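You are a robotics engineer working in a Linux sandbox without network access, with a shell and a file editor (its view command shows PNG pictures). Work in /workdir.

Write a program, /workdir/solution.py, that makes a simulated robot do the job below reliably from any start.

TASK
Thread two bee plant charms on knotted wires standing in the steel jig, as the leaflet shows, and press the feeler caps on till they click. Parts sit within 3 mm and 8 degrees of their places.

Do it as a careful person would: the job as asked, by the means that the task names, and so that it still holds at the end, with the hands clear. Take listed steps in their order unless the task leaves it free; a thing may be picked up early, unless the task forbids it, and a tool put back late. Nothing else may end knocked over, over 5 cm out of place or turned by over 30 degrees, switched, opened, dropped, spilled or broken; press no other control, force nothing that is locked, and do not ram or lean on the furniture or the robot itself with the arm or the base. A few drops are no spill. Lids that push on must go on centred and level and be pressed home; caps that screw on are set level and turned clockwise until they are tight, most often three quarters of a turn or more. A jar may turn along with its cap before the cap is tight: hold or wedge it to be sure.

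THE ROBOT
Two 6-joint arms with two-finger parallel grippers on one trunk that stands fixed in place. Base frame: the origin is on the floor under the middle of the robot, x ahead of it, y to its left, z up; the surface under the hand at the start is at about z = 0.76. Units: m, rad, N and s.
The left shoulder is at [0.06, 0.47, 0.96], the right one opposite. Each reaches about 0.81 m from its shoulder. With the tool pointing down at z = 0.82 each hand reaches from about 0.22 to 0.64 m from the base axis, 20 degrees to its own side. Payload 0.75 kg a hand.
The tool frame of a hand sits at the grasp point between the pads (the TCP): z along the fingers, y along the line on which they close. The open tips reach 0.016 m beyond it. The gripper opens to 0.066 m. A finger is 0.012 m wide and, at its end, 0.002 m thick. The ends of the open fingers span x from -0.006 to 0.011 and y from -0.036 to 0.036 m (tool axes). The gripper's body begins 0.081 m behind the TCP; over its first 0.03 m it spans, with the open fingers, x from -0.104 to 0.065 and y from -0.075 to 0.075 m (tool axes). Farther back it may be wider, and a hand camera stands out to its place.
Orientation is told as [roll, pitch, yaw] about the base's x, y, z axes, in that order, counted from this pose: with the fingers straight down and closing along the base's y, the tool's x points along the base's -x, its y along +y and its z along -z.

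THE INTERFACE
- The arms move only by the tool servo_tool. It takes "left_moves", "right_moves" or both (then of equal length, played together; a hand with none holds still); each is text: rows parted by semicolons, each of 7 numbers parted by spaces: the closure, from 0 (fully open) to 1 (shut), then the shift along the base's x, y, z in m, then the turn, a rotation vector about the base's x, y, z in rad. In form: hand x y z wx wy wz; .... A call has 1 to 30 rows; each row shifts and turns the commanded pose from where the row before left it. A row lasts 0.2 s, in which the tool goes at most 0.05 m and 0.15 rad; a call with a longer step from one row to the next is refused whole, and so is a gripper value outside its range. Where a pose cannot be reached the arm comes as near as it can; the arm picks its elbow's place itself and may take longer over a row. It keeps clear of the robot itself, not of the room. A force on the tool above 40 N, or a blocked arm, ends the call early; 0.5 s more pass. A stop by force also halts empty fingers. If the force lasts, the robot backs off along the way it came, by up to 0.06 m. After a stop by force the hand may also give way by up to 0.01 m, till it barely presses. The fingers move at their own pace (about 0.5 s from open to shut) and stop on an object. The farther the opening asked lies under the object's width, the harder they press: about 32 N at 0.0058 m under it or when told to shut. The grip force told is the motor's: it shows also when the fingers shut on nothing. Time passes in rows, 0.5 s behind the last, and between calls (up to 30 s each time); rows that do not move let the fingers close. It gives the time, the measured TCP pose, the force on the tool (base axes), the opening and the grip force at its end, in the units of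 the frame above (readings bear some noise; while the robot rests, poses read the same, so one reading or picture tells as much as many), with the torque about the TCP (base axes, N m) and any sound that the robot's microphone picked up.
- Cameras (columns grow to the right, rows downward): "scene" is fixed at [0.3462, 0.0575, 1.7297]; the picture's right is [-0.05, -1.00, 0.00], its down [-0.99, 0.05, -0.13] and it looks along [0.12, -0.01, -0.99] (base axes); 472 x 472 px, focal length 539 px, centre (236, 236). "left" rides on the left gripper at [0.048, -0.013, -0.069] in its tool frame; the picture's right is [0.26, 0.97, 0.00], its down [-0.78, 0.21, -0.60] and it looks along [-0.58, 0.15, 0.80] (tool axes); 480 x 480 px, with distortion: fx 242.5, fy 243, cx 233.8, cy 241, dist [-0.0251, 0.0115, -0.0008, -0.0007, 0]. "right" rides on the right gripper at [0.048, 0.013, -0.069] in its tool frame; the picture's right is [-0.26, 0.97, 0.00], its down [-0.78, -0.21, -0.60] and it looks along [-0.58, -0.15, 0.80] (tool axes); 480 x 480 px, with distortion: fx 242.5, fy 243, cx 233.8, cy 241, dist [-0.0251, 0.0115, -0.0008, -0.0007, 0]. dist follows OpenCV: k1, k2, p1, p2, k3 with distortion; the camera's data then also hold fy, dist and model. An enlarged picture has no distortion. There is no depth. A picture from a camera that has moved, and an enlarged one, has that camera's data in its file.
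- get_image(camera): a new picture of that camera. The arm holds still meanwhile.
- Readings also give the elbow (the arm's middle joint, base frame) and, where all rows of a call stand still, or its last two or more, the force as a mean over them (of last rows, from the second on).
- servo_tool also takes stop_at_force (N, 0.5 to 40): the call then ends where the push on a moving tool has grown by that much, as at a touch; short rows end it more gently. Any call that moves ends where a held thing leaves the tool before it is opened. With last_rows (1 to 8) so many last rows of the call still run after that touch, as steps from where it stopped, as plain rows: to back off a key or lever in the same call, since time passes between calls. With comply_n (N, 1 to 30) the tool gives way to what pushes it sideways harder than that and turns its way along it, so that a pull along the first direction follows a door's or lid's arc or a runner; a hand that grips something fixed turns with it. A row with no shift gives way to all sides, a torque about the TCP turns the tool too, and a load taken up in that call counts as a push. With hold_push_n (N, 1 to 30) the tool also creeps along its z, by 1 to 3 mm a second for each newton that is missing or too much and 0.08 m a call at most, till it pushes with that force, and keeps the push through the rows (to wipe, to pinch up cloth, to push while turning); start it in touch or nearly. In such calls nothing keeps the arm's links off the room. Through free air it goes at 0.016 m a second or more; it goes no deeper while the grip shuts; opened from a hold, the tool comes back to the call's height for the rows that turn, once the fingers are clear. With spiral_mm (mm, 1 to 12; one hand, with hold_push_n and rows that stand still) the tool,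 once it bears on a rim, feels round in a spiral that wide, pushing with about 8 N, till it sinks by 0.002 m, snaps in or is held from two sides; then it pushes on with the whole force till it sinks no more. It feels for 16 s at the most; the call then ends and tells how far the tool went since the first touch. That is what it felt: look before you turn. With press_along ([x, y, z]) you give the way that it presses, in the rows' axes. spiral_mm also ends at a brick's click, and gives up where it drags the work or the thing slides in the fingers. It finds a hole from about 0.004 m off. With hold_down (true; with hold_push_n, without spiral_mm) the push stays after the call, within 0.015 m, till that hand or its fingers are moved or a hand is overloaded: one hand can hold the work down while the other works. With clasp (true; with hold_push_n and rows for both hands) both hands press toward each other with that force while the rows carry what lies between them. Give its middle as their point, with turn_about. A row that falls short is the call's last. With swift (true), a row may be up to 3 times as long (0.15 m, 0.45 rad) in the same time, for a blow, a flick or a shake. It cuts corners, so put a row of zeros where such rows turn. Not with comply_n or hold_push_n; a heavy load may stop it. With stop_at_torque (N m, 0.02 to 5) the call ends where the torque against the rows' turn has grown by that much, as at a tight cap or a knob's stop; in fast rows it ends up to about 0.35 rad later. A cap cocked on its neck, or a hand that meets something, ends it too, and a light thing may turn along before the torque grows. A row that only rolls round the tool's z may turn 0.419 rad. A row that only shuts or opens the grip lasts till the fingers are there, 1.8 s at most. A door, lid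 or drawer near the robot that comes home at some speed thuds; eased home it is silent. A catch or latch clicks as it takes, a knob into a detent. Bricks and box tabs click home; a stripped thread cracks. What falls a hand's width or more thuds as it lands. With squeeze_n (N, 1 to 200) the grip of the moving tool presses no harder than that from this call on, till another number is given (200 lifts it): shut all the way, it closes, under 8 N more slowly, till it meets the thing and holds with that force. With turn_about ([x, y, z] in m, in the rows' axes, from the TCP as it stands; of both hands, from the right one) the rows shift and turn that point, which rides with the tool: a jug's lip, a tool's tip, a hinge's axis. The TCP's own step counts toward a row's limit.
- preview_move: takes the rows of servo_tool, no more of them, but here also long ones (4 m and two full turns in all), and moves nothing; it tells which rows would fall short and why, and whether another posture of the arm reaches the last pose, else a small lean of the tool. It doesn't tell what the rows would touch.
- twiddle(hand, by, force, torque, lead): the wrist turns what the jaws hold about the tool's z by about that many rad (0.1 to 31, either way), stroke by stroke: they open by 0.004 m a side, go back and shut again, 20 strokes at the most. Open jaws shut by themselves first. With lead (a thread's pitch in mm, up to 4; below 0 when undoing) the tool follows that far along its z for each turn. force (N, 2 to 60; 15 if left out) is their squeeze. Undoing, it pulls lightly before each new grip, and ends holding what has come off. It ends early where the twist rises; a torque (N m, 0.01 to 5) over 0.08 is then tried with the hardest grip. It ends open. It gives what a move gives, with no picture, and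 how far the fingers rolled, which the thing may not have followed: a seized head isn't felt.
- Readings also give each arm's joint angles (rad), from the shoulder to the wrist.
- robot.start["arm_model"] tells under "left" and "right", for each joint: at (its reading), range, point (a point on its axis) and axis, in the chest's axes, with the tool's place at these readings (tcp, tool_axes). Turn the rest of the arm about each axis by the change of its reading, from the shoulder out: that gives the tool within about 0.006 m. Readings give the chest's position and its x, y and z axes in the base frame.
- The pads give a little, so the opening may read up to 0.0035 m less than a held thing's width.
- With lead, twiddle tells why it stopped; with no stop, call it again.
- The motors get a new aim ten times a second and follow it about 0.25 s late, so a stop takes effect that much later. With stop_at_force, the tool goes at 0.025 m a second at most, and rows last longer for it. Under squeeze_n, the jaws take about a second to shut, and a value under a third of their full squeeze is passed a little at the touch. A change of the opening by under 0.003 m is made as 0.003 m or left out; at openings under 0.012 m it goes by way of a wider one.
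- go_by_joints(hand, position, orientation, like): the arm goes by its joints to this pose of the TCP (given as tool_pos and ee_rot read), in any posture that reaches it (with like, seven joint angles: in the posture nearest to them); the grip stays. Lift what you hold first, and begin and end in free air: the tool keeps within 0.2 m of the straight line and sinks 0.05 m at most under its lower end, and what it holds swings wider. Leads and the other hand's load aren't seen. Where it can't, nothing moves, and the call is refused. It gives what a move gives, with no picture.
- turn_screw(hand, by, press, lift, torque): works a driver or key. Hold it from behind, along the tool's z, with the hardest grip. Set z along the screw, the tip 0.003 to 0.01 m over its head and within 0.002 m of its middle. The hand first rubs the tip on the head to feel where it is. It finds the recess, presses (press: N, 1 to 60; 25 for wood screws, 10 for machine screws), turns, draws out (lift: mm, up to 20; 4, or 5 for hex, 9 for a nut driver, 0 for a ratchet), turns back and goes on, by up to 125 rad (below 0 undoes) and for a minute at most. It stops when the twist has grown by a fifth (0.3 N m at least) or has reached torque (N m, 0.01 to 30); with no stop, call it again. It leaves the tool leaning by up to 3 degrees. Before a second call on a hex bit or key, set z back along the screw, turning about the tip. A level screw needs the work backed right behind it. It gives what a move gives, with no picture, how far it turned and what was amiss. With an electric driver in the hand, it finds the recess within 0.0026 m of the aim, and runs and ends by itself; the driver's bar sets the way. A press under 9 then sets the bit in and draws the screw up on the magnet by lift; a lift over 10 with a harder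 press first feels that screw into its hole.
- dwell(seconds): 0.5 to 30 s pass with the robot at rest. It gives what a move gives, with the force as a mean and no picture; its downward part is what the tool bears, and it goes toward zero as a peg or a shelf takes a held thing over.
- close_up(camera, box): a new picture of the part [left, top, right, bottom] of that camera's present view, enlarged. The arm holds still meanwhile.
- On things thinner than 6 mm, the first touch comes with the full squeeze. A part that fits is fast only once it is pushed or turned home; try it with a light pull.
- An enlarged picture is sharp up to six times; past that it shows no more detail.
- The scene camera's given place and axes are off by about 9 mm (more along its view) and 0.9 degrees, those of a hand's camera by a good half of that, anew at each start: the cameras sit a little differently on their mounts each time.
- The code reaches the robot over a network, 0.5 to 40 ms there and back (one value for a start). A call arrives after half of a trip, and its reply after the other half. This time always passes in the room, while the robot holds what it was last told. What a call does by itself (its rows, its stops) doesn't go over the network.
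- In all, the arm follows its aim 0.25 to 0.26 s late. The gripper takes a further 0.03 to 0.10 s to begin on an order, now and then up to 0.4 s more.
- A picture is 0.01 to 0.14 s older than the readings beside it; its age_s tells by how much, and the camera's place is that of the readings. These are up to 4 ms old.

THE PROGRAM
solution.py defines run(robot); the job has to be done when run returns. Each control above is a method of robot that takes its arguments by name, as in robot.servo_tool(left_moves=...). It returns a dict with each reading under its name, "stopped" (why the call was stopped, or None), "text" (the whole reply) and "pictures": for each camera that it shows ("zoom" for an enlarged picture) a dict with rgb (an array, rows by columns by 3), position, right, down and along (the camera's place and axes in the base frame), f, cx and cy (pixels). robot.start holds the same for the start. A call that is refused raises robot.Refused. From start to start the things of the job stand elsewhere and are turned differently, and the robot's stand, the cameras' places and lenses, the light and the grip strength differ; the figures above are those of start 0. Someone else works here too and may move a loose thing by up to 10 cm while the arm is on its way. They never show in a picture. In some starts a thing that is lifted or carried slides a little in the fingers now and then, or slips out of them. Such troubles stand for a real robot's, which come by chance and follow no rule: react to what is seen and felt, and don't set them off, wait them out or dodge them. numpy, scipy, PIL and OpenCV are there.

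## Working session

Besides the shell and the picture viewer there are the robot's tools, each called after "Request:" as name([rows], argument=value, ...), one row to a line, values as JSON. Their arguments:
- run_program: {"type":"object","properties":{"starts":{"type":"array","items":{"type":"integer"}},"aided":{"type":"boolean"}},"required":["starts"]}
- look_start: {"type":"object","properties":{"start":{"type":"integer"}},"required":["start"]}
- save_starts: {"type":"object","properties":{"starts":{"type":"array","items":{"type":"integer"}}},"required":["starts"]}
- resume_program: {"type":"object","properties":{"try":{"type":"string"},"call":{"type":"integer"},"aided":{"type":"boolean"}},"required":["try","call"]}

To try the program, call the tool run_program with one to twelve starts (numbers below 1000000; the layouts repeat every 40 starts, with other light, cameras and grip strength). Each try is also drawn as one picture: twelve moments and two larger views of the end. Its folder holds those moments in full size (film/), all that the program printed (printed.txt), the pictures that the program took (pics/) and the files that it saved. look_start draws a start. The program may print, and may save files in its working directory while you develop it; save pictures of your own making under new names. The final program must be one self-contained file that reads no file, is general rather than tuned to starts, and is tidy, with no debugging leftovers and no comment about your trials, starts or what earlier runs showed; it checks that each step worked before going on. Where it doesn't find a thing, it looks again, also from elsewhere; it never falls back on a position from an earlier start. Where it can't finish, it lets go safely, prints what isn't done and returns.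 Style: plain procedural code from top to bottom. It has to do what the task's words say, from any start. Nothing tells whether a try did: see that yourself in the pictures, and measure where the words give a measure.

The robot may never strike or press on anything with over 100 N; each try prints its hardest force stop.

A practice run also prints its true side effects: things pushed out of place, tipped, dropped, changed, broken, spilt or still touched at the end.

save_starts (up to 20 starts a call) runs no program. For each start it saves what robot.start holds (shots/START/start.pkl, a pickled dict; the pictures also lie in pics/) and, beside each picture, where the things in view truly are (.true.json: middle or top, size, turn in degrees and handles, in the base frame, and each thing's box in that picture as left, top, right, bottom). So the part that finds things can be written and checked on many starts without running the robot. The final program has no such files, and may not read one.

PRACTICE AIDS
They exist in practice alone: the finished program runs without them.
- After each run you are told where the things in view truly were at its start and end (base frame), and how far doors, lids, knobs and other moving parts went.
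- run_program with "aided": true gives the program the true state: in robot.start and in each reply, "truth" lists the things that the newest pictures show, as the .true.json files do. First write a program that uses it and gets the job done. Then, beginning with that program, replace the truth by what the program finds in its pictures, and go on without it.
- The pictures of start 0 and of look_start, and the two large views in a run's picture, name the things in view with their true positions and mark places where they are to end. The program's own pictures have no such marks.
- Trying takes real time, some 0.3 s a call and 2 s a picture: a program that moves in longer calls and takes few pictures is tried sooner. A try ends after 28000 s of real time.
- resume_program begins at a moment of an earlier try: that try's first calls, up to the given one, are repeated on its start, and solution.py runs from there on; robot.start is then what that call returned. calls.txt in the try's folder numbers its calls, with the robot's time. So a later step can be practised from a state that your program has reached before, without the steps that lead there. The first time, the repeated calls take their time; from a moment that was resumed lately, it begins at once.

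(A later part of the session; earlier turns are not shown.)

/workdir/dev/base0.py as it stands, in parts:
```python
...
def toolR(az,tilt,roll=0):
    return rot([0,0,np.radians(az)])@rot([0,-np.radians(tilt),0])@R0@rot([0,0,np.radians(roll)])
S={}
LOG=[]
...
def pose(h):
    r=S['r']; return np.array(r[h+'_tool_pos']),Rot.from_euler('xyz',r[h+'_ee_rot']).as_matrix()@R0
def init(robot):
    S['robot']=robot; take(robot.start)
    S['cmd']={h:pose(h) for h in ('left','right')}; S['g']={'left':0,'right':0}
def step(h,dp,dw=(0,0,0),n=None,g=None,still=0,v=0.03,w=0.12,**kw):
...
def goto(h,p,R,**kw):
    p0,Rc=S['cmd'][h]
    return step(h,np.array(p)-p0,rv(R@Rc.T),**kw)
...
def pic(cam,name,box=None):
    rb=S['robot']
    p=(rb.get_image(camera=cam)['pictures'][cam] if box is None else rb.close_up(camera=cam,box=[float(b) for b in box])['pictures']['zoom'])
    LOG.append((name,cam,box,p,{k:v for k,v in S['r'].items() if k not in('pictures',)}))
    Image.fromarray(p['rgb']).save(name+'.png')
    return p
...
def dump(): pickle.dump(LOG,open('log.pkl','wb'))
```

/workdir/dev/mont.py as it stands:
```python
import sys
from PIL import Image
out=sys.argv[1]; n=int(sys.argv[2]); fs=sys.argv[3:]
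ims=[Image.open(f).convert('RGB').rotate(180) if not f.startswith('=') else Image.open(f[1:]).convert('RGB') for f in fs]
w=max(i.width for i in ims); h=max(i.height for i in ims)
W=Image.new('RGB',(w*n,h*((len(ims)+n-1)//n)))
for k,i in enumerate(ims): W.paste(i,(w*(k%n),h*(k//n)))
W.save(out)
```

View /workdir/dev/m.png

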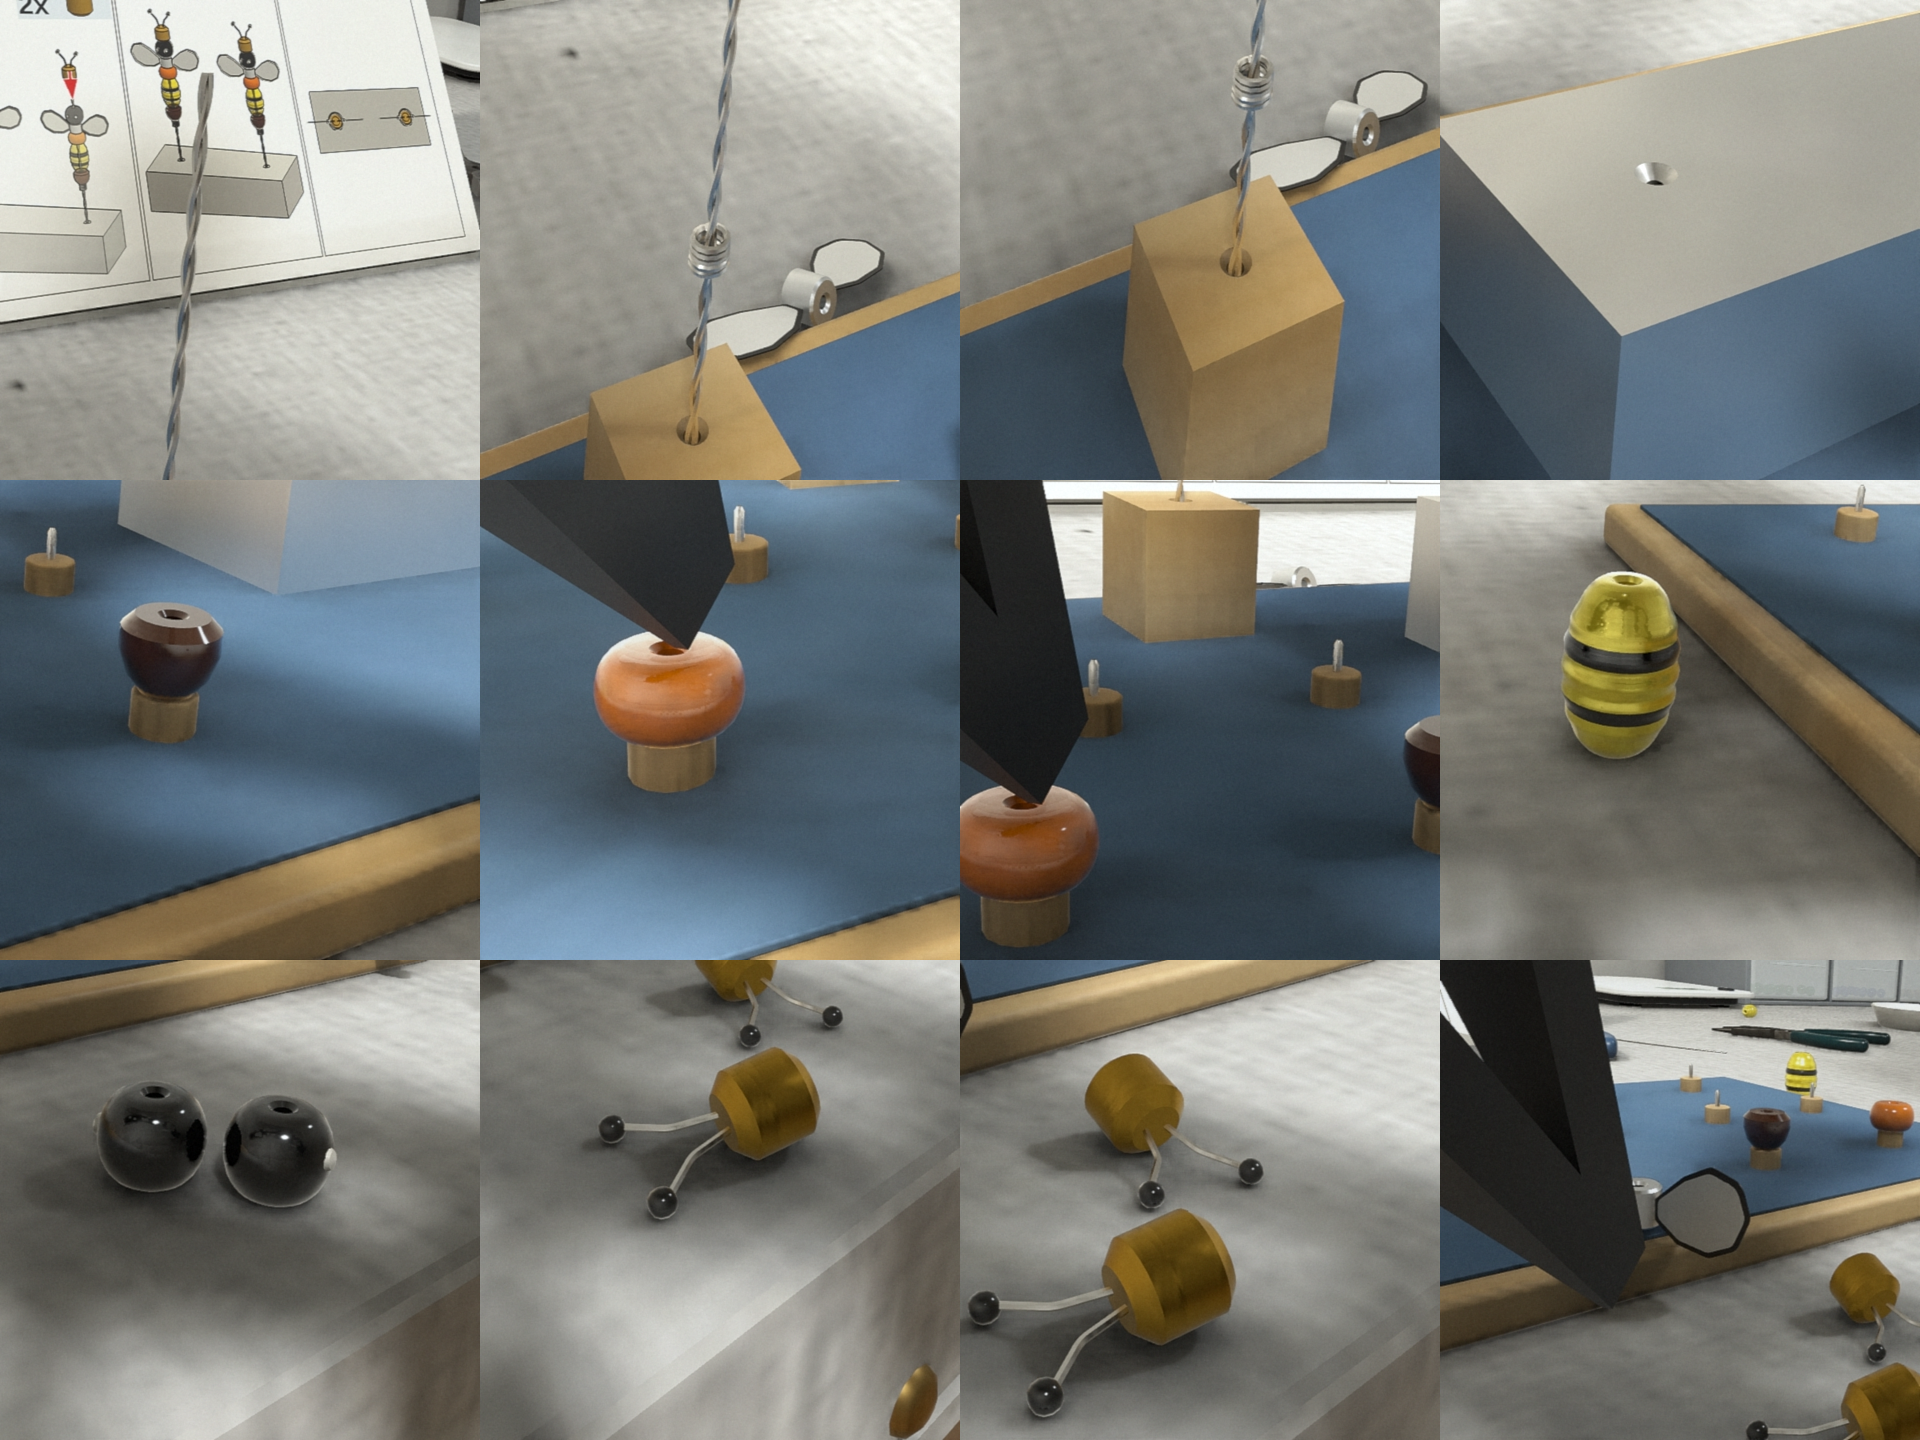

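```bash
cd /workdir/runs/005_start0; python3 /workdir/dev/mont.py /workdir/dev/m.png 3 f6.png leafA0.png leafA1.png leafA2.png leafA3.png leafA4.png
```

```text
(no output)
```

View /workdir/dev/m.png

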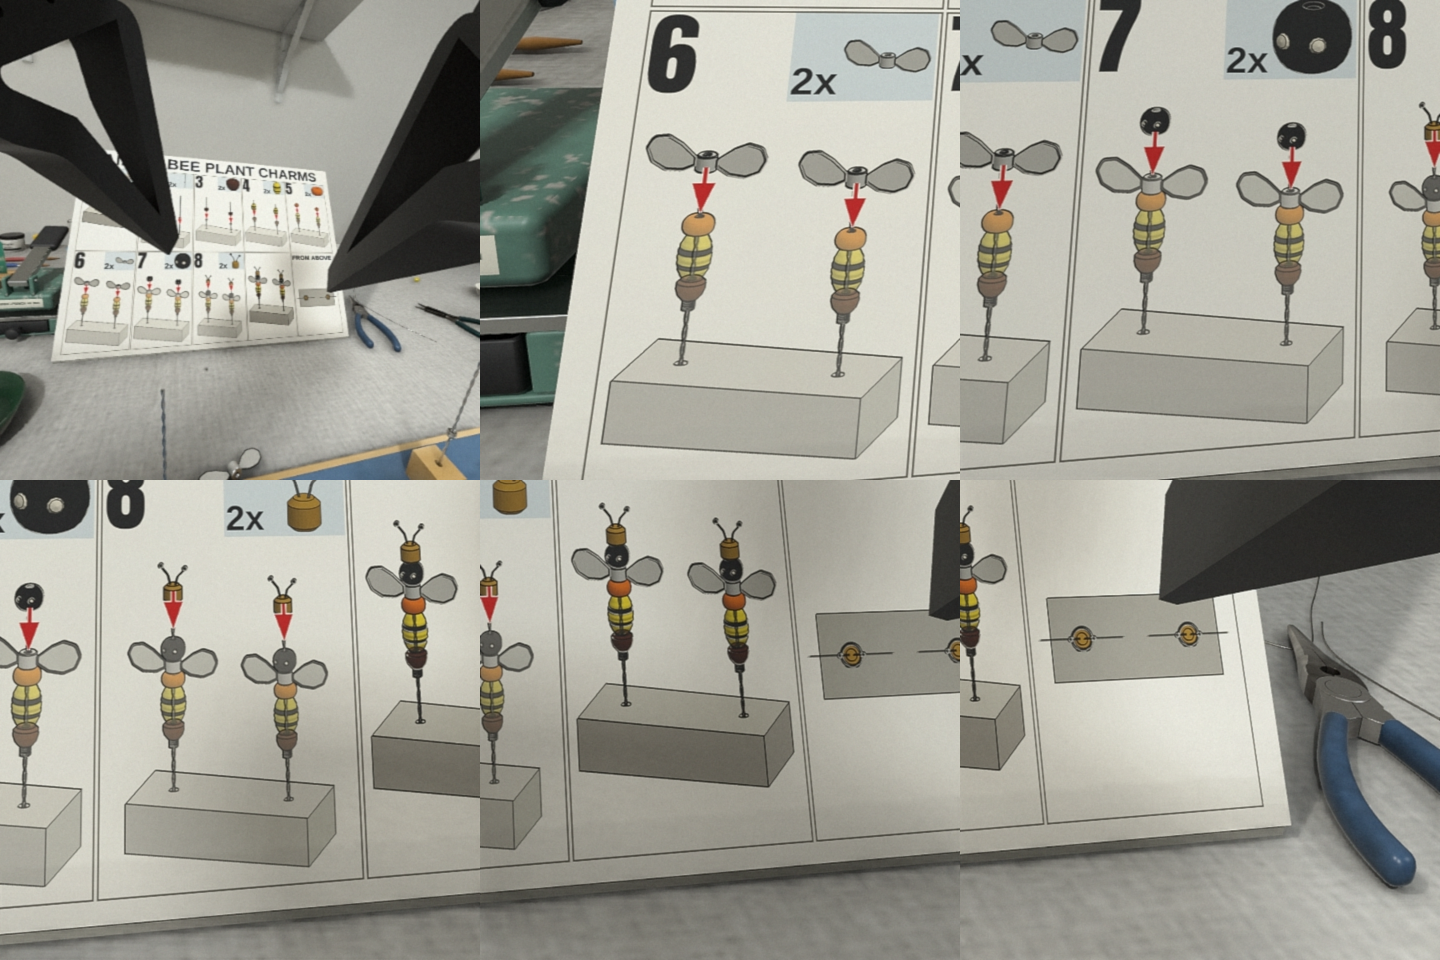

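```bash
cd /workdir; cat > dev/kin1.py <<'E'
SH={'left':np.array([0.06,0.47,0.96]),'right':np.array([0.06,-0.47,0.96])}
SG={'left':-1,'right':1}
LO=np.array([-3.054,-1.815,0.035,-3.054,-1.832,-3.054]);HI=np.array([3.054,1.221,3.106,3.054,2.199,3.054])
def Rz(a): c,s=np.cos(a),np.sin(a); return np.array([[c,-s,0],[s,c,0],[0,0,1]])
def Ry(a): c,s=np.cos(a),np.sin(a); return np.array([[c,0,s],[0,1,0],[-s,0,c]])
def fk(h,q):
    s=SG[h]; A=Rz(s*q[0])@Ry(q[1]); e=SH[h]+A@[0.05955,0,0.3]; B=A@Ry(q[2]); w=e+B@[0,0,0.3]
    R=B@Rz(s*q[3])@Ry(q[4])@Rz(s*q[5]); return w+R[:,2]*0.1998,R
def ik(h,p,R,like=None):
    s=SG[h]; w=p-R[:,2]*0.1998-SH[h]; az=np.arctan2(w[1],w[0]); r=np.hypot(w[0],w[1])
    a=np.hypot(0.05955,0.3);b=0.3;be=np.arctan2(0.05955,0.3)
    c=(w@w-a*a-b*b)/(2*a*b)
    if abs(c)>1: return None
    g=np.arccos(c); q2=np.arctan2(r,w[2])-be-np.arctan2(b*np.sin(g),a+b*c); q4=g+be
    M=(Rz(az)@Ry(q2+q4)).T@R
    best=None
    for f in (1,-1):
        q=np.array([s*az,q2,q4,s*np.arctan2(f*M[1,2],f*M[0,2]),f*np.arccos(np.clip(M[2,2],-1,1)),s*np.arctan2(f*M[2,1],-f*M[2,0])])
        d=np.abs(q-like).sum() if like is not None else abs(q[3])
        if best is None or d<best[0]: best=(d,q)
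    return best[1]
def qread(h): return np.delete(np.array(S['r'][h+'_joint angles']),2)
E
cat > dev/e3.py <<'E'
def run(robot):
    init(robot)
    D=[]
    t0=time.time()
    for h,p,R in (('left',[0.47,0.13,0.93],toolR(-42,30)),):
        goto(h,p,R,still=3)
        q0=ik(h,*S['cmd'][h],qread(h))
        def go(q,tag,still=0):
            goto(h,*fk(h,q),still=still); D.append((tag,q,qread(h),pose(h),S['r']['clock'],S['r'][h+'_force'],S['r'][h+'_torque']))
        seq=list(np.arange(0,0.0361,0.003))+list(np.arange(0.033,-0.0361,-0.003))+list(np.arange(-0.033,0.0001,0.003))
        for i,d in enumerate(seq):
            go(q0+d*np.array([1,1,-1,1,1,1]),'st')
            if i%3==0: pic(h,'s%d'%i)
        print('t',time.time()-t0)
        go(q0+0.04*np.array([1,1,-1,1,1,1]),'big')
        for i in range(8): go(q0+0.04*np.array([1,1,-1,1,1,1]),'hold',still=i)
        go(q0,'big')
        for i in range(8): go(q0,'hold',still=i)
        print('t',time.time()-t0)
        step(h,[0,0,0],g=1,still=3); pic(h,'closed'); print(S['r']['text'])
    pickle.dump(D,open('D.pkl','wb'))
    dump()
E
cat dev/base0.py dev/kin1.py dev/e3.py > solution.py
```

```text
(no output)
```

Request:
run_program(starts=[0,3])

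```text
start 0: the program ran to its end; ended at 67 s after 87 calls; force stops 0; side effects: none; picture: runs/006_start0/film.png
truly, at the start (base frame, m): knotted twin wire middle [0.548, 0.146, 0.832], turned -90.0 degrees; tail bead middle [0.445, 0.155, 0.78], turned -90.0 degrees; striped body bead middle [0.553, -0.17, 0.771], turned -106.0 degrees; collar bead middle [0.445, 0.205, 0.779], turned -90.0 degrees; eyelet with wings middle [0.421, -0.001, 0.778], turned -169.0 degrees; eyed head bead middle [0.355, 0.081, 0.766], turned -43.0 degrees; knotted twin wire middle [0.548, -0.046, 0.832], turned -90.0 degrees; tail bead middle [0.445, -0.055, 0.78], turned -90.0 degrees; striped body bead middle [0.493, 0.274, 0.771], turned 19.0 degrees; collar bead middle [0.445, -0.105, 0.779], turned -90.0 degrees; eyelet with wings middle [0.59, 0.099, 0.766], turned -70.0 degrees; eyed head bead middle [0.367, 0.092, 0.766], turned 104.0 degrees; feeler cap middle [0.349, 0.015, 0.764], turned 159.0 degrees; feeler cap middle [0.372, -0.019, 0.764], turned -105.0 degrees; threading jig middle [0.505, 0.05, 0.784], turned -90.0 degrees; pin board middle [0.495, 0.05, 0.777], turned -90.0 degrees
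truly, at the end (base frame, m): knotted twin wire middle [0.548, 0.146, 0.832], turned -90.0 degrees; tail bead middle [0.445, 0.155, 0.78], turned -90.0 degrees; striped body bead middle [0.553, -0.17, 0.771], turned -106.0 degrees; eyelet with wings middle [0.421, -0.001, 0.778], turned -169.0 degrees; eyed head bead middle [0.355, 0.081, 0.766], turned -43.0 degrees; knotted twin wire middle [0.548, -0.046, 0.832], turned -90.0 degrees; tail bead middle [0.445, -0.055, 0.78], turned -90.0 degrees; striped body bead middle [0.493, 0.274, 0.771], turned 19.0 degrees; collar bead middle [0.445, -0.105, 0.779], turned -90.0 degrees; eyelet with wings middle [0.59, 0.099, 0.766], turned -70.0 degrees; eyed head bead middle [0.367, 0.092, 0.766], turned 104.0 degrees; feeler cap middle [0.349, 0.015, 0.764], turned 159.0 degrees; feeler cap middle [0.372, -0.019, 0.764], turned -105.0 degrees; threading jig middle [0.505, 0.05, 0.784], turned -90.0 degrees; pin board middle [0.495, 0.05, 0.777], turned -90.0 degrees; pair of wings middle [0.636, 0.324, 0.765], turned -87.0 degrees
t 37.44898295402527
t 51.651387214660645
clock: 66.5
left_tool_pos: [0.4698, 0.1342, 0.9201]
left_ee_rot: [-0.012, -0.503, -0.73]
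left_force: [3.0, -2.7, -0.2]
left_mean force: [2.53, -1.99, -0.7]
left_torque: [0.01, 0.12, 0.0]
left_opening: 0.0
left_finger_force: 24.7
left_joint angles: [0.672, 0.36, 0.0, 1.641, 0.068, 0.642, -0.106]
left_elbow: [0.1859, 0.37, 1.2202]
right_tool_pos: [0.3298, -0.1233, 1.0291]
right_ee_rot: [-0.011, 0.012, 0.003]
right_force: [-0.4, 0.1, 0.2]
right_mean force: [-0.04, -0.14, 0.22]
right_torque: [0.01, 0.01, -0.02]
right_opening: 0.066
right_finger_force: 0.0
right_joint angles: [0.908, 0.29, 0.0, 1.286, 0.003, 1.583, 0.904]
right_elbow: [0.148, -0.3568, 1.23]
left joints allow a turn about the tool's z of: [2.967, -3.142]
chest position: [0.0, -0.0001, 0.96]
chest axes: [[1.0, 0.0, 0.0], [0.0, 1.0, 0.0], [0.0, 0.0, 1.0]]

start 3: the program ran to its end; ended at 68 s after 87 calls; force stops 0; side effects: none; picture: runs/006_start3/film.png
truly, at the start (base frame, m): tail bead middle [0.445, 0.055, 0.78], turned -90.0 degrees; striped body bead middle [0.394, 0.065, 0.767], turned 104.0 degrees; collar bead middle [0.445, 0.105, 0.779], turned -90.0 degrees; eyelet with wings middle [0.363, 0.069, 0.769], turned 67.0 degrees; eyed head bead middle [0.512, -0.188, 0.776], turned -39.0 degrees; knotted twin wire middle [0.548, -0.146, 0.832], turned -90.0 degrees; tail bead middle [0.445, -0.155, 0.78], turned -90.0 degrees; striped body bead middle [0.485, -0.236, 0.781], turned -147.0 degrees; collar bead middle [0.445, -0.205, 0.779], turned -90.0 degrees; eyelet with wings middle [0.387, -0.109, 0.764], turned -36.0 degrees; eyed head bead middle [0.355, -0.002, 0.766], turned -85.0 degrees; feeler cap middle [0.49, 0.05, 0.774], turned 111.0 degrees; feeler cap middle [0.531, -0.239, 0.774], turned -80.0 degrees; threading jig middle [0.505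, -0.05, 0.784], turned -90.0 degrees; pin board middle [0.495, -0.05, 0.777], turned -90.0 degrees; vise jaw middle [0.329, 0.47, 0.824], slid to 0.01 (shut 0.0, open 0.03)
truly, at the end (base frame, m): knotted twin wire middle [0.548, 0.046, 0.832], turned -90.0 degrees; tail bead middle [0.445, 0.055, 0.78], turned -90.0 degrees; striped body bead middle [0.394, 0.065, 0.767], turned 104.0 degrees; collar bead middle [0.445, 0.105, 0.779], turned -90.0 degrees; eyelet with wings middle [0.363, 0.069, 0.769], turned 67.0 degrees; eyed head bead middle [0.512, -0.188, 0.776], turned -39.0 degrees; knotted twin wire middle [0.548, -0.146, 0.832], turned -90.0 degrees; tail bead middle [0.445, -0.155, 0.78], turned -90.0 degrees; striped body bead middle [0.485, -0.236, 0.781], turned -147.0 degrees; collar bead middle [0.445, -0.205, 0.779], turned -90.0 degrees; eyelet with wings middle [0.387, -0.109, 0.764], turned -36.0 degrees; eyed head bead middle [0.355, -0.002, 0.766], turned -85.0 degrees; feeler cap middle [0.49, 0.05, 0.774], turned 111.0 degrees; feeler cap middle [0.531, -0.239, 0.774], turned -80.0 degrees; threading jig middle [0.505, -0.05, 0.784], turned -90.0 degrees; pin board middle [0.495, -0.05, 0.777], turned -90.0 degrees
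truly, parts that move: vise jaw slides from 0 (shut) to 30 (open) mm: 10 at the start, 10 to 10 on the way, 10 at the end
t 38.66441106796265
t 53.4585599899292
clock: 67.7
left_tool_pos: [0.4692, 0.1313, 0.9205]
left_ee_rot: [-0.014, -0.501, -0.73]
left_force: [2.1, -2.1, -1.8]
left_mean force: [2.52, -1.9, -1.02]
left_torque: [-0.02, -0.1, -0.02]
left_opening: 0.0
left_finger_force: 20.7
left_joint angles: [0.677, 0.363, 0.0, 1.632, 0.063, 0.649, -0.098]
left_elbow: [0.1869, 0.3679, 1.219]
right_tool_pos: [0.3586, -0.2137, 1.0581]
right_ee_rot: [-0.009, 0.012, 0.0]
right_force: [-0.8, 0.1, -0.1]
right_mean force: [0.04, 0.12, 0.06]
right_torque: [-0.01, -0.01, 0.0]
right_opening: 0.0661
right_finger_force: 0.1
right_joint angles: [0.709, 0.126, 0.0, 1.421, 0.002, 1.611, 0.707]
right_elbow: [0.133, -0.4069, 1.2498]
left joints allow a turn about the tool's z of: [2.967, -3.142]
chest position: [0.0001, -0.0, 0.9599]
chest axes: [[1.0, 0.0, 0.0], [0.0, 1.0, 0.0], [0.0, 0.0, 1.0]]
```

```bash
cd /workdir; ls runs; cat dev/base0.py dev/kin1.py > dev/lib0.py; cat > dev/a3.py <<'E'
from lib0 import *
import sys
D=pickle.load(open(sys.argv[1]+'/D.pkl','rb'))
q0=D[0][1]
for tag,qc,qr,(p,R),t,F,T in D:
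    qi=ik('left',p,R,qr)
    print(tag,'%.1f'%t,'%5.0f'%((qc-q0)[0]*1e3),'c-q',' '.join('%5.1f'%x for x in (qc-qi)*1e3),'| q',' '.join('%5.1f'%x for x in (qi-q0)*1e3),'| rd',' '.join('%4.1f'%x for x in (qr-qi)*1e3))
E
cd dev; python3 a3.py ../runs/006_start0
```

```text
002_start1
003_start0
004_start0
005_start0
006_start0
006_start3
st 3.7     0 c-q   6.5  11.5 -12.9 -34.3   1.7  34.9 | q  -6.5 -11.5  12.9  34.3  -1.7 -34.9 | rd  0.6 -0.5 -1.0 -1.2  3.0  1.9
st 4.5     3 c-q   7.9  12.3 -16.3 -26.5   5.9  27.5 | q  -4.9  -9.3  13.3  29.5  -2.9 -24.5 | rd -1.1  1.2 -1.5  3.6  4.1 -4.4
st 5.2     6 c-q  11.5   8.6 -17.1 -29.6  -1.1  33.3 | q  -5.5  -2.6  11.1  35.6   7.1 -27.3 | rd -0.4 -0.4 -1.3  1.5  2.1 -1.7
st 6.0     9 c-q   8.8  10.0 -19.4 -28.4   0.9  31.0 | q   0.2  -1.0  10.4  37.4   8.1 -22.0 | rd  0.8 -0.1 -0.5 -0.3  1.1  0.0
st 6.8    12 c-q  11.2  10.5 -22.7 -34.2   4.4  34.5 | q   0.8   1.5  10.7  46.2   7.6 -22.5 | rd  0.3  0.4 -0.8 -1.1  1.6  0.5
st 7.6    15 c-q   9.5   9.8 -24.3 -28.8   6.9  33.2 | q   5.5   5.2   9.3  43.8   8.1 -18.2 | rd -0.4  0.8  0.5  1.2  1.1 -2.8
st 8.3    18 c-q  11.7  10.7 -24.6 -34.2   8.0  37.7 | q   6.3   7.3   6.6  52.2  10.0 -19.7 | rd -0.3  0.7  0.2 -1.1  1.2  0.8
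st 9.2    21 c-q   8.2  11.4 -22.9 -25.1   3.4  26.2 | q  12.8   9.6   1.9  46.1  17.6  -5.2 | rd  0.2  1.3 -1.1  0.9  2.7 -3.7
st 9.9    24 c-q  10.1  11.0 -22.7 -28.6   4.5  28.9 | q  13.9  13.0  -1.3  52.6  19.5  -4.9 | rd -0.9  2.0 -2.8 -0.5  1.7 -2.0
st 10.6    27 c-q   7.9  12.2 -22.5 -24.5   4.5  26.3 | q  19.1  14.8  -4.5  51.5  22.5   0.7 | rd -0.1  0.1  0.3  0.6 -1.3 -2.7
st 11.5    30 c-q  10.4  13.3 -25.9 -31.9   7.5  32.7 | q  19.6  16.7  -4.1  61.9  22.5  -2.7 | rd  0.4  1.3 -0.0 -2.8 -1.3  0.7
st 12.2    33 c-q   8.2   8.9 -21.2 -24.3   3.9  25.3 | q  24.8  24.1 -11.8  57.3  29.1   7.7 | rd  1.3  0.8 -1.4 -0.3  1.1 -0.6
st 12.9    36 c-q  10.8   9.1 -22.4 -26.9   5.0  26.0 | q  25.2  26.9 -13.6  62.9  31.0  10.0 | rd  0.9  0.0  0.5  1.2  1.3 -3.0
st 13.8    33 c-q   8.5   5.6 -17.8 -33.2   0.5  29.6 | q  24.5  27.4 -15.2  66.2  32.5   3.4 | rd  1.5 -0.5 -1.0 -2.1 -0.2  1.6
st 14.5    30 c-q   4.7   2.7 -15.2 -20.4   2.2  18.2 | q  25.3  27.3 -14.8  50.4  27.8  11.8 | rd  0.7 -0.3 -1.4  0.6  2.4 -0.7
st 15.2    27 c-q   2.3  -0.1 -12.4 -25.4  -1.0  19.1 | q  24.7  27.1 -14.6  52.4  28.0   7.9 | rd  1.3  1.8 -1.6 -1.3  2.3  1.1
st 16.1    24 c-q   4.3  -3.4  -9.3 -28.6   1.7  25.5 | q  19.7  27.4 -14.7  52.6  22.3  -1.5 | rd  0.4  1.5  0.5 -0.5 -1.0 -0.5
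st 16.8    21 c-q   4.1  -6.7  -8.3 -26.3  -0.2  25.2 | q  16.9  27.7 -12.7  47.3  21.2  -4.2 | rd  0.2  1.3 -0.4 -0.2  0.1 -0.7
st 17.5    18 c-q   6.3  -8.9  -7.1 -28.4  -2.3  26.2 | q  11.7  26.9 -10.9  46.4  20.3  -8.2 | rd  0.4  0.1 -0.3  0.6  1.0 -1.7
st 18.4    15 c-q   5.5 -12.2  -8.1 -33.1  -3.4  30.1 | q   9.5  27.2  -6.9  48.1  18.4 -15.1 | rd  0.6 -0.2 -0.2 -1.0 -0.1 -0.8
st 19.1    12 c-q   4.7 -14.6  -9.6 -34.2  -0.6  30.5 | q   7.3  26.6  -2.4  46.2  12.6 -18.5 | rd  0.7  0.4 -1.7 -2.2  1.7  1.5
st 19.8     9 c-q   6.0 -17.4  -6.8 -33.9  -3.6  30.4 | q   3.0  26.4  -2.2  42.9  12.6 -21.4 | rd  0.1  0.6  0.1  1.2  1.7 -0.5
st 20.7     6 c-q   4.6 -18.9  -4.2 -34.6  -7.5  28.7 | q   1.4  24.9  -1.8  40.6  13.5 -22.7 | rd -0.4  0.1 -0.4 -0.5  0.7  0.7
st 21.4     3 c-q   3.4 -17.7  -8.3 -27.6  -1.2  25.8 | q  -0.4  20.7   5.3  30.6   4.2 -22.8 | rd -0.5  1.2 -0.5  0.4  0.1 -3.1
st 22.1     0 c-q   5.7 -20.8  -5.6 -31.5  -4.0  28.2 | q  -5.7  20.8   5.6  31.5   4.0 -28.2 | rd -0.2  1.2 -0.7 -0.4  0.2 -0.7
st 23.0    -3 c-q   4.7 -19.7  -3.4 -32.1  -6.2  29.4 | q  -7.7  16.7   6.4  29.1   3.2 -32.4 | rd -0.2 -0.8 -1.6 -1.0  3.1  1.4
st 23.7    -6 c-q   3.2 -21.2   0.4 -30.2 -11.3  24.6 | q  -9.2  15.2   5.6  24.2   5.3 -30.6 | rd  0.3  0.8 -0.8  1.8  0.9 -2.4
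st 24.4    -9 c-q   1.6 -18.3  -5.8 -23.1  -3.3  22.8 | q -10.6   9.3  14.8  14.1  -5.7 -31.8 | rd -0.3 -0.3 -1.0  2.9  0.9 -3.2
st 25.3   -12 c-q   3.9 -17.9  -3.7 -27.3  -6.8  25.2 | q -15.9   5.9  15.7  15.3  -5.2 -37.2 | rd -0.0  2.0 -0.8  0.8  0.4 -0.7
st 26.0   -15 c-q   3.8 -20.4  -0.0 -30.8 -11.0  25.1 | q -18.8   5.4  15.0  15.8  -4.0 -40.1 | rd  0.8  0.5 -0.2 -1.8 -0.8  0.1
st 26.7   -18 c-q   6.3 -19.9  -0.8 -34.5 -11.7  31.8 | q -24.3   1.9  18.8  16.5  -6.3 -49.8 | rd -0.7  0.1 -0.0  0.6  1.5 -2.2
st 27.6   -21 c-q   6.3 -17.7  -6.0 -39.0  -5.7  37.0 | q -27.3  -3.3  27.0  18.0 -15.3 -58.0 | rd -1.6  0.3  0.8  1.1  0.5 -2.9
st 28.3   -24 c-q   9.6 -20.1  -4.3 -45.0  -7.1  44.6 | q -33.6  -3.9  28.3  21.0 -16.9 -68.6 | rd -0.3  0.9 -0.5 -2.0  2.1  0.7
st 29.0   -27 c-q   5.5 -18.1  -6.4 -36.9  -1.9  38.3 | q -32.5  -8.9  33.4   9.9 -25.1 -65.3 | rd -1.4  0.9 -0.6  0.2  3.4 -2.6
st 29.9   -30 c-q   6.1 -20.0  -2.9 -41.1  -6.5  39.4 | q -36.1 -10.0  32.9  11.1 -23.5 -69.4 | rd  1.1 -0.1 -0.0 -1.1  1.8 -0.6
st 30.6   -33 c-q   5.3 -15.4  -8.0 -36.9  -0.9  40.0 | q -38.3 -17.6  41.0   3.9 -32.1 -73.0 | rd -0.6  0.6 -1.2 -0.8  3.3  0.0
st 31.3   -36 c-q   7.1 -15.4  -4.6 -40.6  -6.2  41.5 | q -43.1 -20.6  40.6   4.6 -29.8 -77.5 | rd  1.1  1.6 -0.8 -1.6  1.0 -0.4
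st 32.2   -33 c-q   9.8 -12.0  -7.8 -35.6  -3.3  40.9 | q -42.8 -21.0  40.8   2.6 -29.7 -73.9 | rd  0.8  0.9 -1.0  0.5  0.9 -1.1
st 32.9   -30 c-q  11.7  -8.7 -13.1 -30.2   3.4  30.7 | q -41.7 -21.3  43.1   0.2 -33.4 -60.7 | rd -0.3  1.3 -1.3  1.8  0.6 -2.3
st 33.6   -27 c-q   8.7  -6.4 -14.9 -25.5  -1.1  29.0 | q -35.7 -20.6  41.9  -1.5 -25.9 -56.0 | rd  0.8  0.6 -0.1 -0.5  0.1  0.1
st 34.5   -24 c-q  10.6  -2.8 -17.9 -34.3   0.1  32.9 | q -34.6 -21.2  41.9  10.3 -24.1 -56.9 | rd  0.6  1.2 -2.1 -0.2  2.3 -2.1
st 35.2   -21 c-q  10.0   0.0 -18.4 -31.5   0.7  32.9 | q -31.0 -21.0  39.4  10.5 -21.7 -53.9 | rd -0.9  1.0  0.5 -0.4 -0.1 -2.0
st 35.9   -18 c-q  12.3   3.5 -17.3 -30.9  -1.1  37.2 | q -30.3 -21.5  35.3  12.9 -16.9 -55.2 | rd  0.4  1.4 -0.4 -0.9  0.1 -0.8
st 36.8   -15 c-q  10.1   6.5 -20.3 -25.1   1.9  29.9 | q -25.1 -21.5  35.3  10.1 -16.9 -44.9 | rd  0.2  1.4 -0.4  1.9  0.2 -4.0
st 37.5   -12 c-q  12.8   8.3 -17.0 -29.9  -4.8  32.8 | q -24.8 -20.3  29.0  17.9  -7.2 -44.8 | rd -0.1  0.3  1.8  1.2 -0.6 -4.2
st 38.2    -9 c-q  11.8  11.6 -21.9 -27.2   0.8  34.4 | q -20.8 -20.6  30.9  18.2  -9.8 -43.4 | rd -1.1  1.6 -2.1  0.8  2.0 -1.6
st 39.1    -6 c-q  13.5  10.1 -20.1 -33.7   0.7  41.3 | q -19.5 -16.1  26.1  27.7  -6.7 -47.3 | rd -0.4  1.1 -0.3 -1.6  1.0  2.3
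st 39.8    -3 c-q  12.4   6.7 -17.5 -34.5   2.3  39.4 | q -15.4  -9.7  20.5  31.5  -5.3 -42.4 | rd  0.5 -0.3  0.3 -1.4  0.6  0.5
st 40.5     0 c-q  11.2   9.3 -20.5 -29.7   5.9  37.4 | q -11.2  -9.3  20.5  29.7  -5.9 -37.4 | rd  0.3  1.2  0.3  1.4  1.2 -0.5
big 41.4    40 c-q   5.3  10.0 -22.1 -12.5   4.4  19.3 | q  34.7  30.0 -17.9  52.5  35.6  20.7 | rd -0.6 -1.0  1.7  1.6 -1.4 -2.7
hold 42.1    40 c-q   6.2  10.9 -23.3 -26.7   3.1  30.2 | q  33.8  29.1 -16.7  66.7  36.9   9.8 | rd  0.2  0.9 -1.4 -2.7  0.3  2.2
hold 43.0    40 c-q   6.2  10.5 -22.6 -26.6   2.8  30.1 | q  33.8  29.5 -17.4  66.6  37.2   9.9 | rd  0.2  0.5 -0.7 -2.6  2.1  2.2
hold 44.1    40 c-q   6.5  10.2 -21.7 -26.8   2.3  30.4 | q  33.5  29.8 -18.3  66.8  37.7   9.6 | rd  0.5  0.1 -1.9 -2.7  1.5  2.5
hold 45.5    40 c-q   6.4   9.9 -20.9 -26.7   1.7  30.3 | q  33.6  30.1 -19.1  66.7  38.3   9.7 | rd  0.5 -0.2 -1.0 -2.7  1.0  2.4
hold 47.0    40 c-q   6.4   9.5 -20.2 -26.7   1.5  30.2 | q  33.6  30.5 -19.8  66.7  38.5   9.8 | rd  0.5 -0.6 -0.3 -2.6  0.7  2.3
hold 48.7    40 c-q   5.8   9.6 -20.1 -26.2   1.3  29.3 | q  34.2  30.4 -19.9  66.2  38.7  10.7 | rd -0.2 -0.4 -1.3 -2.1  0.5  1.3
hold 50.6    40 c-q   5.3   9.1 -19.3 -23.6   1.3  24.2 | q  34.7  30.9 -20.7  63.6  38.7  15.8 | rd -0.7  1.1 -0.4  0.5  0.5 -3.8
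hold 52.7    40 c-q   5.4   8.9 -18.9 -23.7   1.1  24.3 | q  34.6  31.1 -21.1  63.7  38.9  15.7 | rd -0.5  0.8 -0.1  0.4  0.4 -3.6
big 53.5     0 c-q  11.7 -20.3  -2.2 -35.9  -4.1  32.6 | q -11.7  20.3   2.2  35.9   4.1 -32.6 | rd -1.2 -0.4  0.6  1.1  0.1 -0.4
hold 54.2     0 c-q  12.1 -20.2  -2.5 -37.0  -4.1  34.7 | q -12.1  20.2   2.5  37.0   4.1 -34.7 | rd -0.8 -0.2  0.3 -2.0  0.1  1.7
hold 55.1     0 c-q  12.2 -19.6  -3.0 -37.1  -4.2  34.7 | q -12.2  19.6   3.0  37.1   4.2 -34.7 | rd -0.8  0.4 -0.2 -2.0  0.1  1.8
hold 56.2     0 c-q  12.0 -19.1  -3.1 -36.9  -4.6  34.5 | q -12.0  19.1   3.1  36.9   4.6 -34.5 | rd -0.9 -1.1  1.7 -1.8 -0.3  1.5
hold 57.5     0 c-q  11.2 -18.4  -3.7 -32.9  -4.3  30.5 | q -11.2  18.4   3.7  32.9   4.3 -30.5 | rd  0.2 -0.5  1.1  2.2 -0.1 -2.5
hold 59.1     0 c-q  11.4 -17.1  -5.1 -33.1  -4.3  30.9 | q -11.4  17.1   5.1  33.1   4.3 -30.9 | rd  0.5  0.8 -0.2  2.0 -0.1 -2.1
hold 60.8     0 c-q  11.5 -15.5  -7.3 -33.6  -1.8  31.4 | q -11.5  15.5   7.3  33.6   1.8 -31.4 | rd  0.6  0.4 -2.4  1.5  2.5 -1.6
hold 62.7     0 c-q  11.4 -15.0  -7.3 -33.4  -2.2  31.1 | q -11.4  15.0   7.3  33.4   2.2 -31.1 | rd  0.4  0.9 -0.5  1.6  2.1 -1.8
hold 64.8     0 c-q  11.3 -14.7  -5.9 -33.2  -3.8  30.9 | q -11.3  14.7   5.9  33.2   3.8 -30.9 | rd  0.4  0.2  0.9  1.8  0.4 -2.1
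```

```bash
cd /workdir; cat > dev/e4.py <<'E'
def camR(h):
    s=1 if h=='left' else -1
    M=np.array([[0.26*s,0.97,0],[-0.78,0.21*s,-0.6],[-0.58,0.15*s,0.8]]).T
    u,_,v=np.linalg.svd(M); return u@v,np.array([0.048,-0.013*s,-0.069])
def run(robot):
    init(robot)
    rng=np.random.default_rng(1)
    yb=0.05 if abs(robot.start['left_tool_pos'][0]-0.2983)<1e-3 else -0.05
    for h in ('left','right'):
        s=1 if h=='left' else -1
        o='right' if h=='left' else 'left'
        goto(o,[0.3,-0.33*s,1.05],toolR(0,0))
        Rc,tc=camR(h)
        qp=qread(h); n=0
        while n<30:
            p=np.array([rng.uniform(0.3,0.6),yb+s*rng.uniform(-0.08,0.25),rng.uniform(0.93,1.02)])
            R=toolR(-s*rng.uniform(-10,110),rng.uniform(-5,45),rng.uniform(-40,40))
            q=ik(h,p,R,qp)
            if q is None or (q<LO+.1).any() or (q>HI-.1).any() or abs(q[3])>1.5 or q[4]<0.2 or q[2]<0.5: continue
            c=p+R@tc
            if c[2]<0.93: continue
            X=(np.array([[0.495+a,yb+b,0.77] for a in (-.07,0,.07) for b in (-.18,-.09,0,.09,.18)])-c)@(R@Rc)
            u=X[:,:2]/X[:,2:]*242+240
            if ((X[:,2]>0)&(u[:,0]>0)&(u[:,0]<480)&(u[:,1]>0)&(u[:,1]<200)).sum()<9: continue
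            for t in np.linspace(0,1,4)[1:]:
                pp,RR=fk(h,qp+(q-qp)*t); pp[2]=max(pp[2],0.94 if t<1 else 0); goto(h,pp,RR,still=2*(t==1))
            qp=q; pic(h,'%s%d'%(h,n)); LOG[-1][4]['cmd']=S['cmd'][h]; n+=1
        goto(h,[0.3,0.33*s,1.05],toolR(0,0))
    if yb>0:
        for i,x in enumerate(range(112,350,60)):
            for j,y in enumerate((158,205)):
                pic('scene','sc%d%d'%(i,j),[x,y,x+79,y+79])
    dump()
E
cat dev/base0.py dev/kin1.py dev/e4.py > solution.py
```

```text
(no output)
```

Request:
run_program(starts=[0,2,3])

```text
start 0: the program ran to its end; ended at 243 s after 252 calls; force stops 0; side effects: none; picture: runs/007_start0/film.png
truly, at the start (base frame, m): knotted twin wire middle [0.548, 0.146, 0.832], turned -90.0 degrees; tail bead middle [0.445, 0.155, 0.78], turned -90.0 degrees; striped body bead middle [0.553, -0.17, 0.771], turned -106.0 degrees; collar bead middle [0.445, 0.205, 0.779], turned -90.0 degrees; eyelet with wings middle [0.421, -0.001, 0.778], turned -169.0 degrees; eyed head bead middle [0.355, 0.081, 0.766], turned -43.0 degrees; knotted twin wire middle [0.548, -0.046, 0.832], turned -90.0 degrees; tail bead middle [0.445, -0.055, 0.78], turned -90.0 degrees; striped body bead middle [0.493, 0.274, 0.771], turned 19.0 degrees; collar bead middle [0.445, -0.105, 0.779], turned -90.0 degrees; eyelet with wings middle [0.59, 0.099, 0.766], turned -70.0 degrees; eyed head bead middle [0.367, 0.092, 0.766], turned 104.0 degrees; feeler cap middle [0.349, 0.015, 0.764], turned 159.0 degrees; feeler cap middle [0.372, -0.019, 0.764], turned -105.0 degrees; threading jig middle [0.505, 0.05, 0.784], turned -90.0 degrees; pin board middle [0.495, 0.05, 0.777], turned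 -90.0 degrees
truly, at the end (base frame, m): knotted twin wire middle [0.548, 0.146, 0.832], turned -90.0 degrees; tail bead middle [0.445, 0.155, 0.78], turned -90.0 degrees; striped body bead middle [0.553, -0.17, 0.771], turned -106.0 degrees; collar bead middle [0.445, 0.205, 0.779], turned -90.0 degrees; eyelet with wings middle [0.421, -0.001, 0.778], turned -169.0 degrees; eyed head bead middle [0.355, 0.081, 0.766], turned -43.0 degrees; knotted twin wire middle [0.548, -0.046, 0.832], turned -90.0 degrees; tail bead middle [0.445, -0.055, 0.78], turned -90.0 degrees; striped body bead middle [0.493, 0.274, 0.771], turned 19.0 degrees; collar bead middle [0.445, -0.105, 0.779], turned -90.0 degrees; eyelet with wings middle [0.59, 0.099, 0.766], turned -70.0 degrees; eyed head bead middle [0.367, 0.092, 0.766], turned 104.0 degrees; feeler cap middle [0.349, 0.015, 0.764], turned 159.0 degrees; feeler cap middle [0.372, -0.019, 0.764], turned -105.0 degrees; threading jig middle [0.505, 0.05, 0.784], turned -90.0 degrees; pair of wings middle [0.636, 0.324, 0.765], turned -87.0 degrees

start 2: the program ran to its end; ended at 253 s after 244 calls; force stops 0; side effects: none; picture: runs/007_start2/film.png
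truly, at the start (base frame, m): knotted twin wire middle [0.548, 0.046, 0.832], turned -90.0 degrees; tail bead middle [0.445, 0.055, 0.78], turned -90.0 degrees; striped body bead middle [0.589, -0.18, 0.771], turned 64.0 degrees; collar bead middle [0.445, 0.105, 0.779], turned -90.0 degrees; eyelet with wings middle [0.363, -0.071, 0.769], turned 65.0 degrees; eyed head bead middle [0.35, -0.021, 0.766], turned 126.0 degrees; knotted twin wire middle [0.548, -0.146, 0.832], turned -90.0 degrees; tail bead middle [0.445, -0.155, 0.78], turned -90.0 degrees; striped body bead middle [0.385, 0.134, 0.771], turned 68.0 degrees; collar bead middle [0.445, -0.205, 0.779], turned -90.0 degrees; eyelet with wings middle [0.398, -0.064, 0.764], turned -100.0 degrees; eyed head bead middle [0.392, 0.026, 0.766], turned 145.0 degrees; feeler cap middle [0.378, -0.169, 0.764], turned -67.0 degrees; feeler cap middle [0.372, 0.075, 0.764], turned 50.0 degrees; threading jig middle [0.505, -0.05, 0.784], turned -90.0 degrees; pin board middle [0.495, -0.05, 0.777], turned -90.0 degrees
truly, at the end (base frame, m): knotted twin wire middle [0.548, 0.046, 0.832], turned -90.0 degrees; tail bead middle [0.445, 0.055, 0.78], turned -90.0 degrees; striped body bead middle [0.589, -0.18, 0.771], turned 64.0 degrees; collar bead middle [0.445, 0.105, 0.779], turned -90.0 degrees; eyelet with wings middle [0.363, -0.071, 0.769], turned 65.0 degrees; eyed head bead middle [0.35, -0.021, 0.766], turned 126.0 degrees; knotted twin wire middle [0.548, -0.146, 0.832], turned -90.0 degrees; tail bead middle [0.445, -0.155, 0.78], turned -90.0 degrees; striped body bead middle [0.385, 0.134, 0.771], turned 68.0 degrees; collar bead middle [0.445, -0.205, 0.779], turned -90.0 degrees; eyelet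 with wings middle [0.398, -0.064, 0.764], turned -100.0 degrees; eyed head bead middle [0.392, 0.026, 0.766], turned 145.0 degrees; feeler cap middle [0.378, -0.169, 0.764], turned -67.0 degrees; feeler cap middle [0.372, 0.075, 0.764], turned 50.0 degrees; vise jaw middle [0.329, 0.47, 0.824], slid to 0.01 (shut 0.0, open 0.03); vise crank middle [0.278, 0.47, 0.792], turned to 900.0 degrees (shut 0.0, open 2690.0)
truly, parts that move: vise jaw slides from 0 (shut) to 30 (open) mm: 10 at the start, 10 to 10 on the way, 10 at the end; vise crank turns from 0 (shut) to 2690 (open) degrees: 900 at the start, 900 to 900 on the way, 900 at the end

start 3: the program ran to its end; ended at 255 s after 244 calls; force stops 0; side effects: none; picture: runs/007_start3/film.png
truly, at the start (base frame, m): tail bead middle [0.445, 0.055, 0.78], turned -90.0 degrees; striped body bead middle [0.394, 0.065, 0.767], turned 104.0 degrees; collar bead middle [0.445, 0.105, 0.779], turned -90.0 degrees; eyelet with wings middle [0.363, 0.069, 0.769], turned 67.0 degrees; eyed head bead middle [0.512, -0.188, 0.776], turned -39.0 degrees; knotted twin wire middle [0.548, -0.146, 0.832], turned -90.0 degrees; tail bead middle [0.445, -0.155, 0.78], turned -90.0 degrees; striped body bead middle [0.485, -0.236, 0.781], turned -147.0 degrees; collar bead middle [0.445, -0.205, 0.779], turned -90.0 degrees; eyelet with wings middle [0.387, -0.109, 0.764], turned -36.0 degrees; eyed head bead middle [0.355, -0.002, 0.766], turned -85.0 degrees; feeler cap middle [0.49, 0.05, 0.774], turned 111.0 degrees; feeler cap middle [0.531, -0.239, 0.774], turned -80.0 degrees; threading jig middle [0.505, -0.05, 0.784], turned -90.0 degrees; pin board middle [0.495, -0.05, 0.777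], turned -90.0 degrees; vise jaw middle [0.329, 0.47, 0.824], slid to 0.01 (shut 0.0, open 0.03)
truly, at the end (base frame, m): knotted twin wire middle [0.548, 0.046, 0.832], turned -90.0 degrees; tail bead middle [0.445, 0.055, 0.78], turned -90.0 degrees; striped body bead middle [0.394, 0.065, 0.767], turned 104.0 degrees; collar bead middle [0.445, 0.105, 0.779], turned -90.0 degrees; eyelet with wings middle [0.363, 0.069, 0.769], turned 67.0 degrees; eyed head bead middle [0.512, -0.188, 0.776], turned -39.0 degrees; knotted twin wire middle [0.548, -0.146, 0.832], turned -90.0 degrees; tail bead middle [0.445, -0.155, 0.78], turned -90.0 degrees; striped body bead middle [0.485, -0.236, 0.781], turned -147.0 degrees; collar bead middle [0.445, -0.205, 0.779], turned -90.0 degrees; eyelet with wings middle [0.387, -0.109, 0.764], turned -36.0 degrees; eyed head bead middle [0.355, -0.002, 0.766], turned -85.0 degrees; feeler cap middle [0.49, 0.05, 0.774], turned 111.0 degrees; feeler cap middle [0.531, -0.239, 0.774], turned -80.0 degrees; threading jig middle [0.505, -0.05, 0.784], turned -90.0 degrees; pin board middle [0.495, -0.05, 0.777], turned -90.0 degrees
truly, parts that move: vise jaw slides from 0 (shut) to 30 (open) mm: 10 at the start, 10 to 10 on the way, 10 at the end; vise crank turns from 0 (shut) to 2690 (open) degrees: 900 at the start, 900 to 900 on the way, 900 at the end
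```

```bash
cd /workdir/runs/007_start0;  python3 /workdir/dev/mont.py /workdir/dev/m.png 4 =sc00.png =sc10.png =sc20.png =sc30.png =sc01.png =sc11.png =sc21.png =sc31.png
```

```text
(no output)
```

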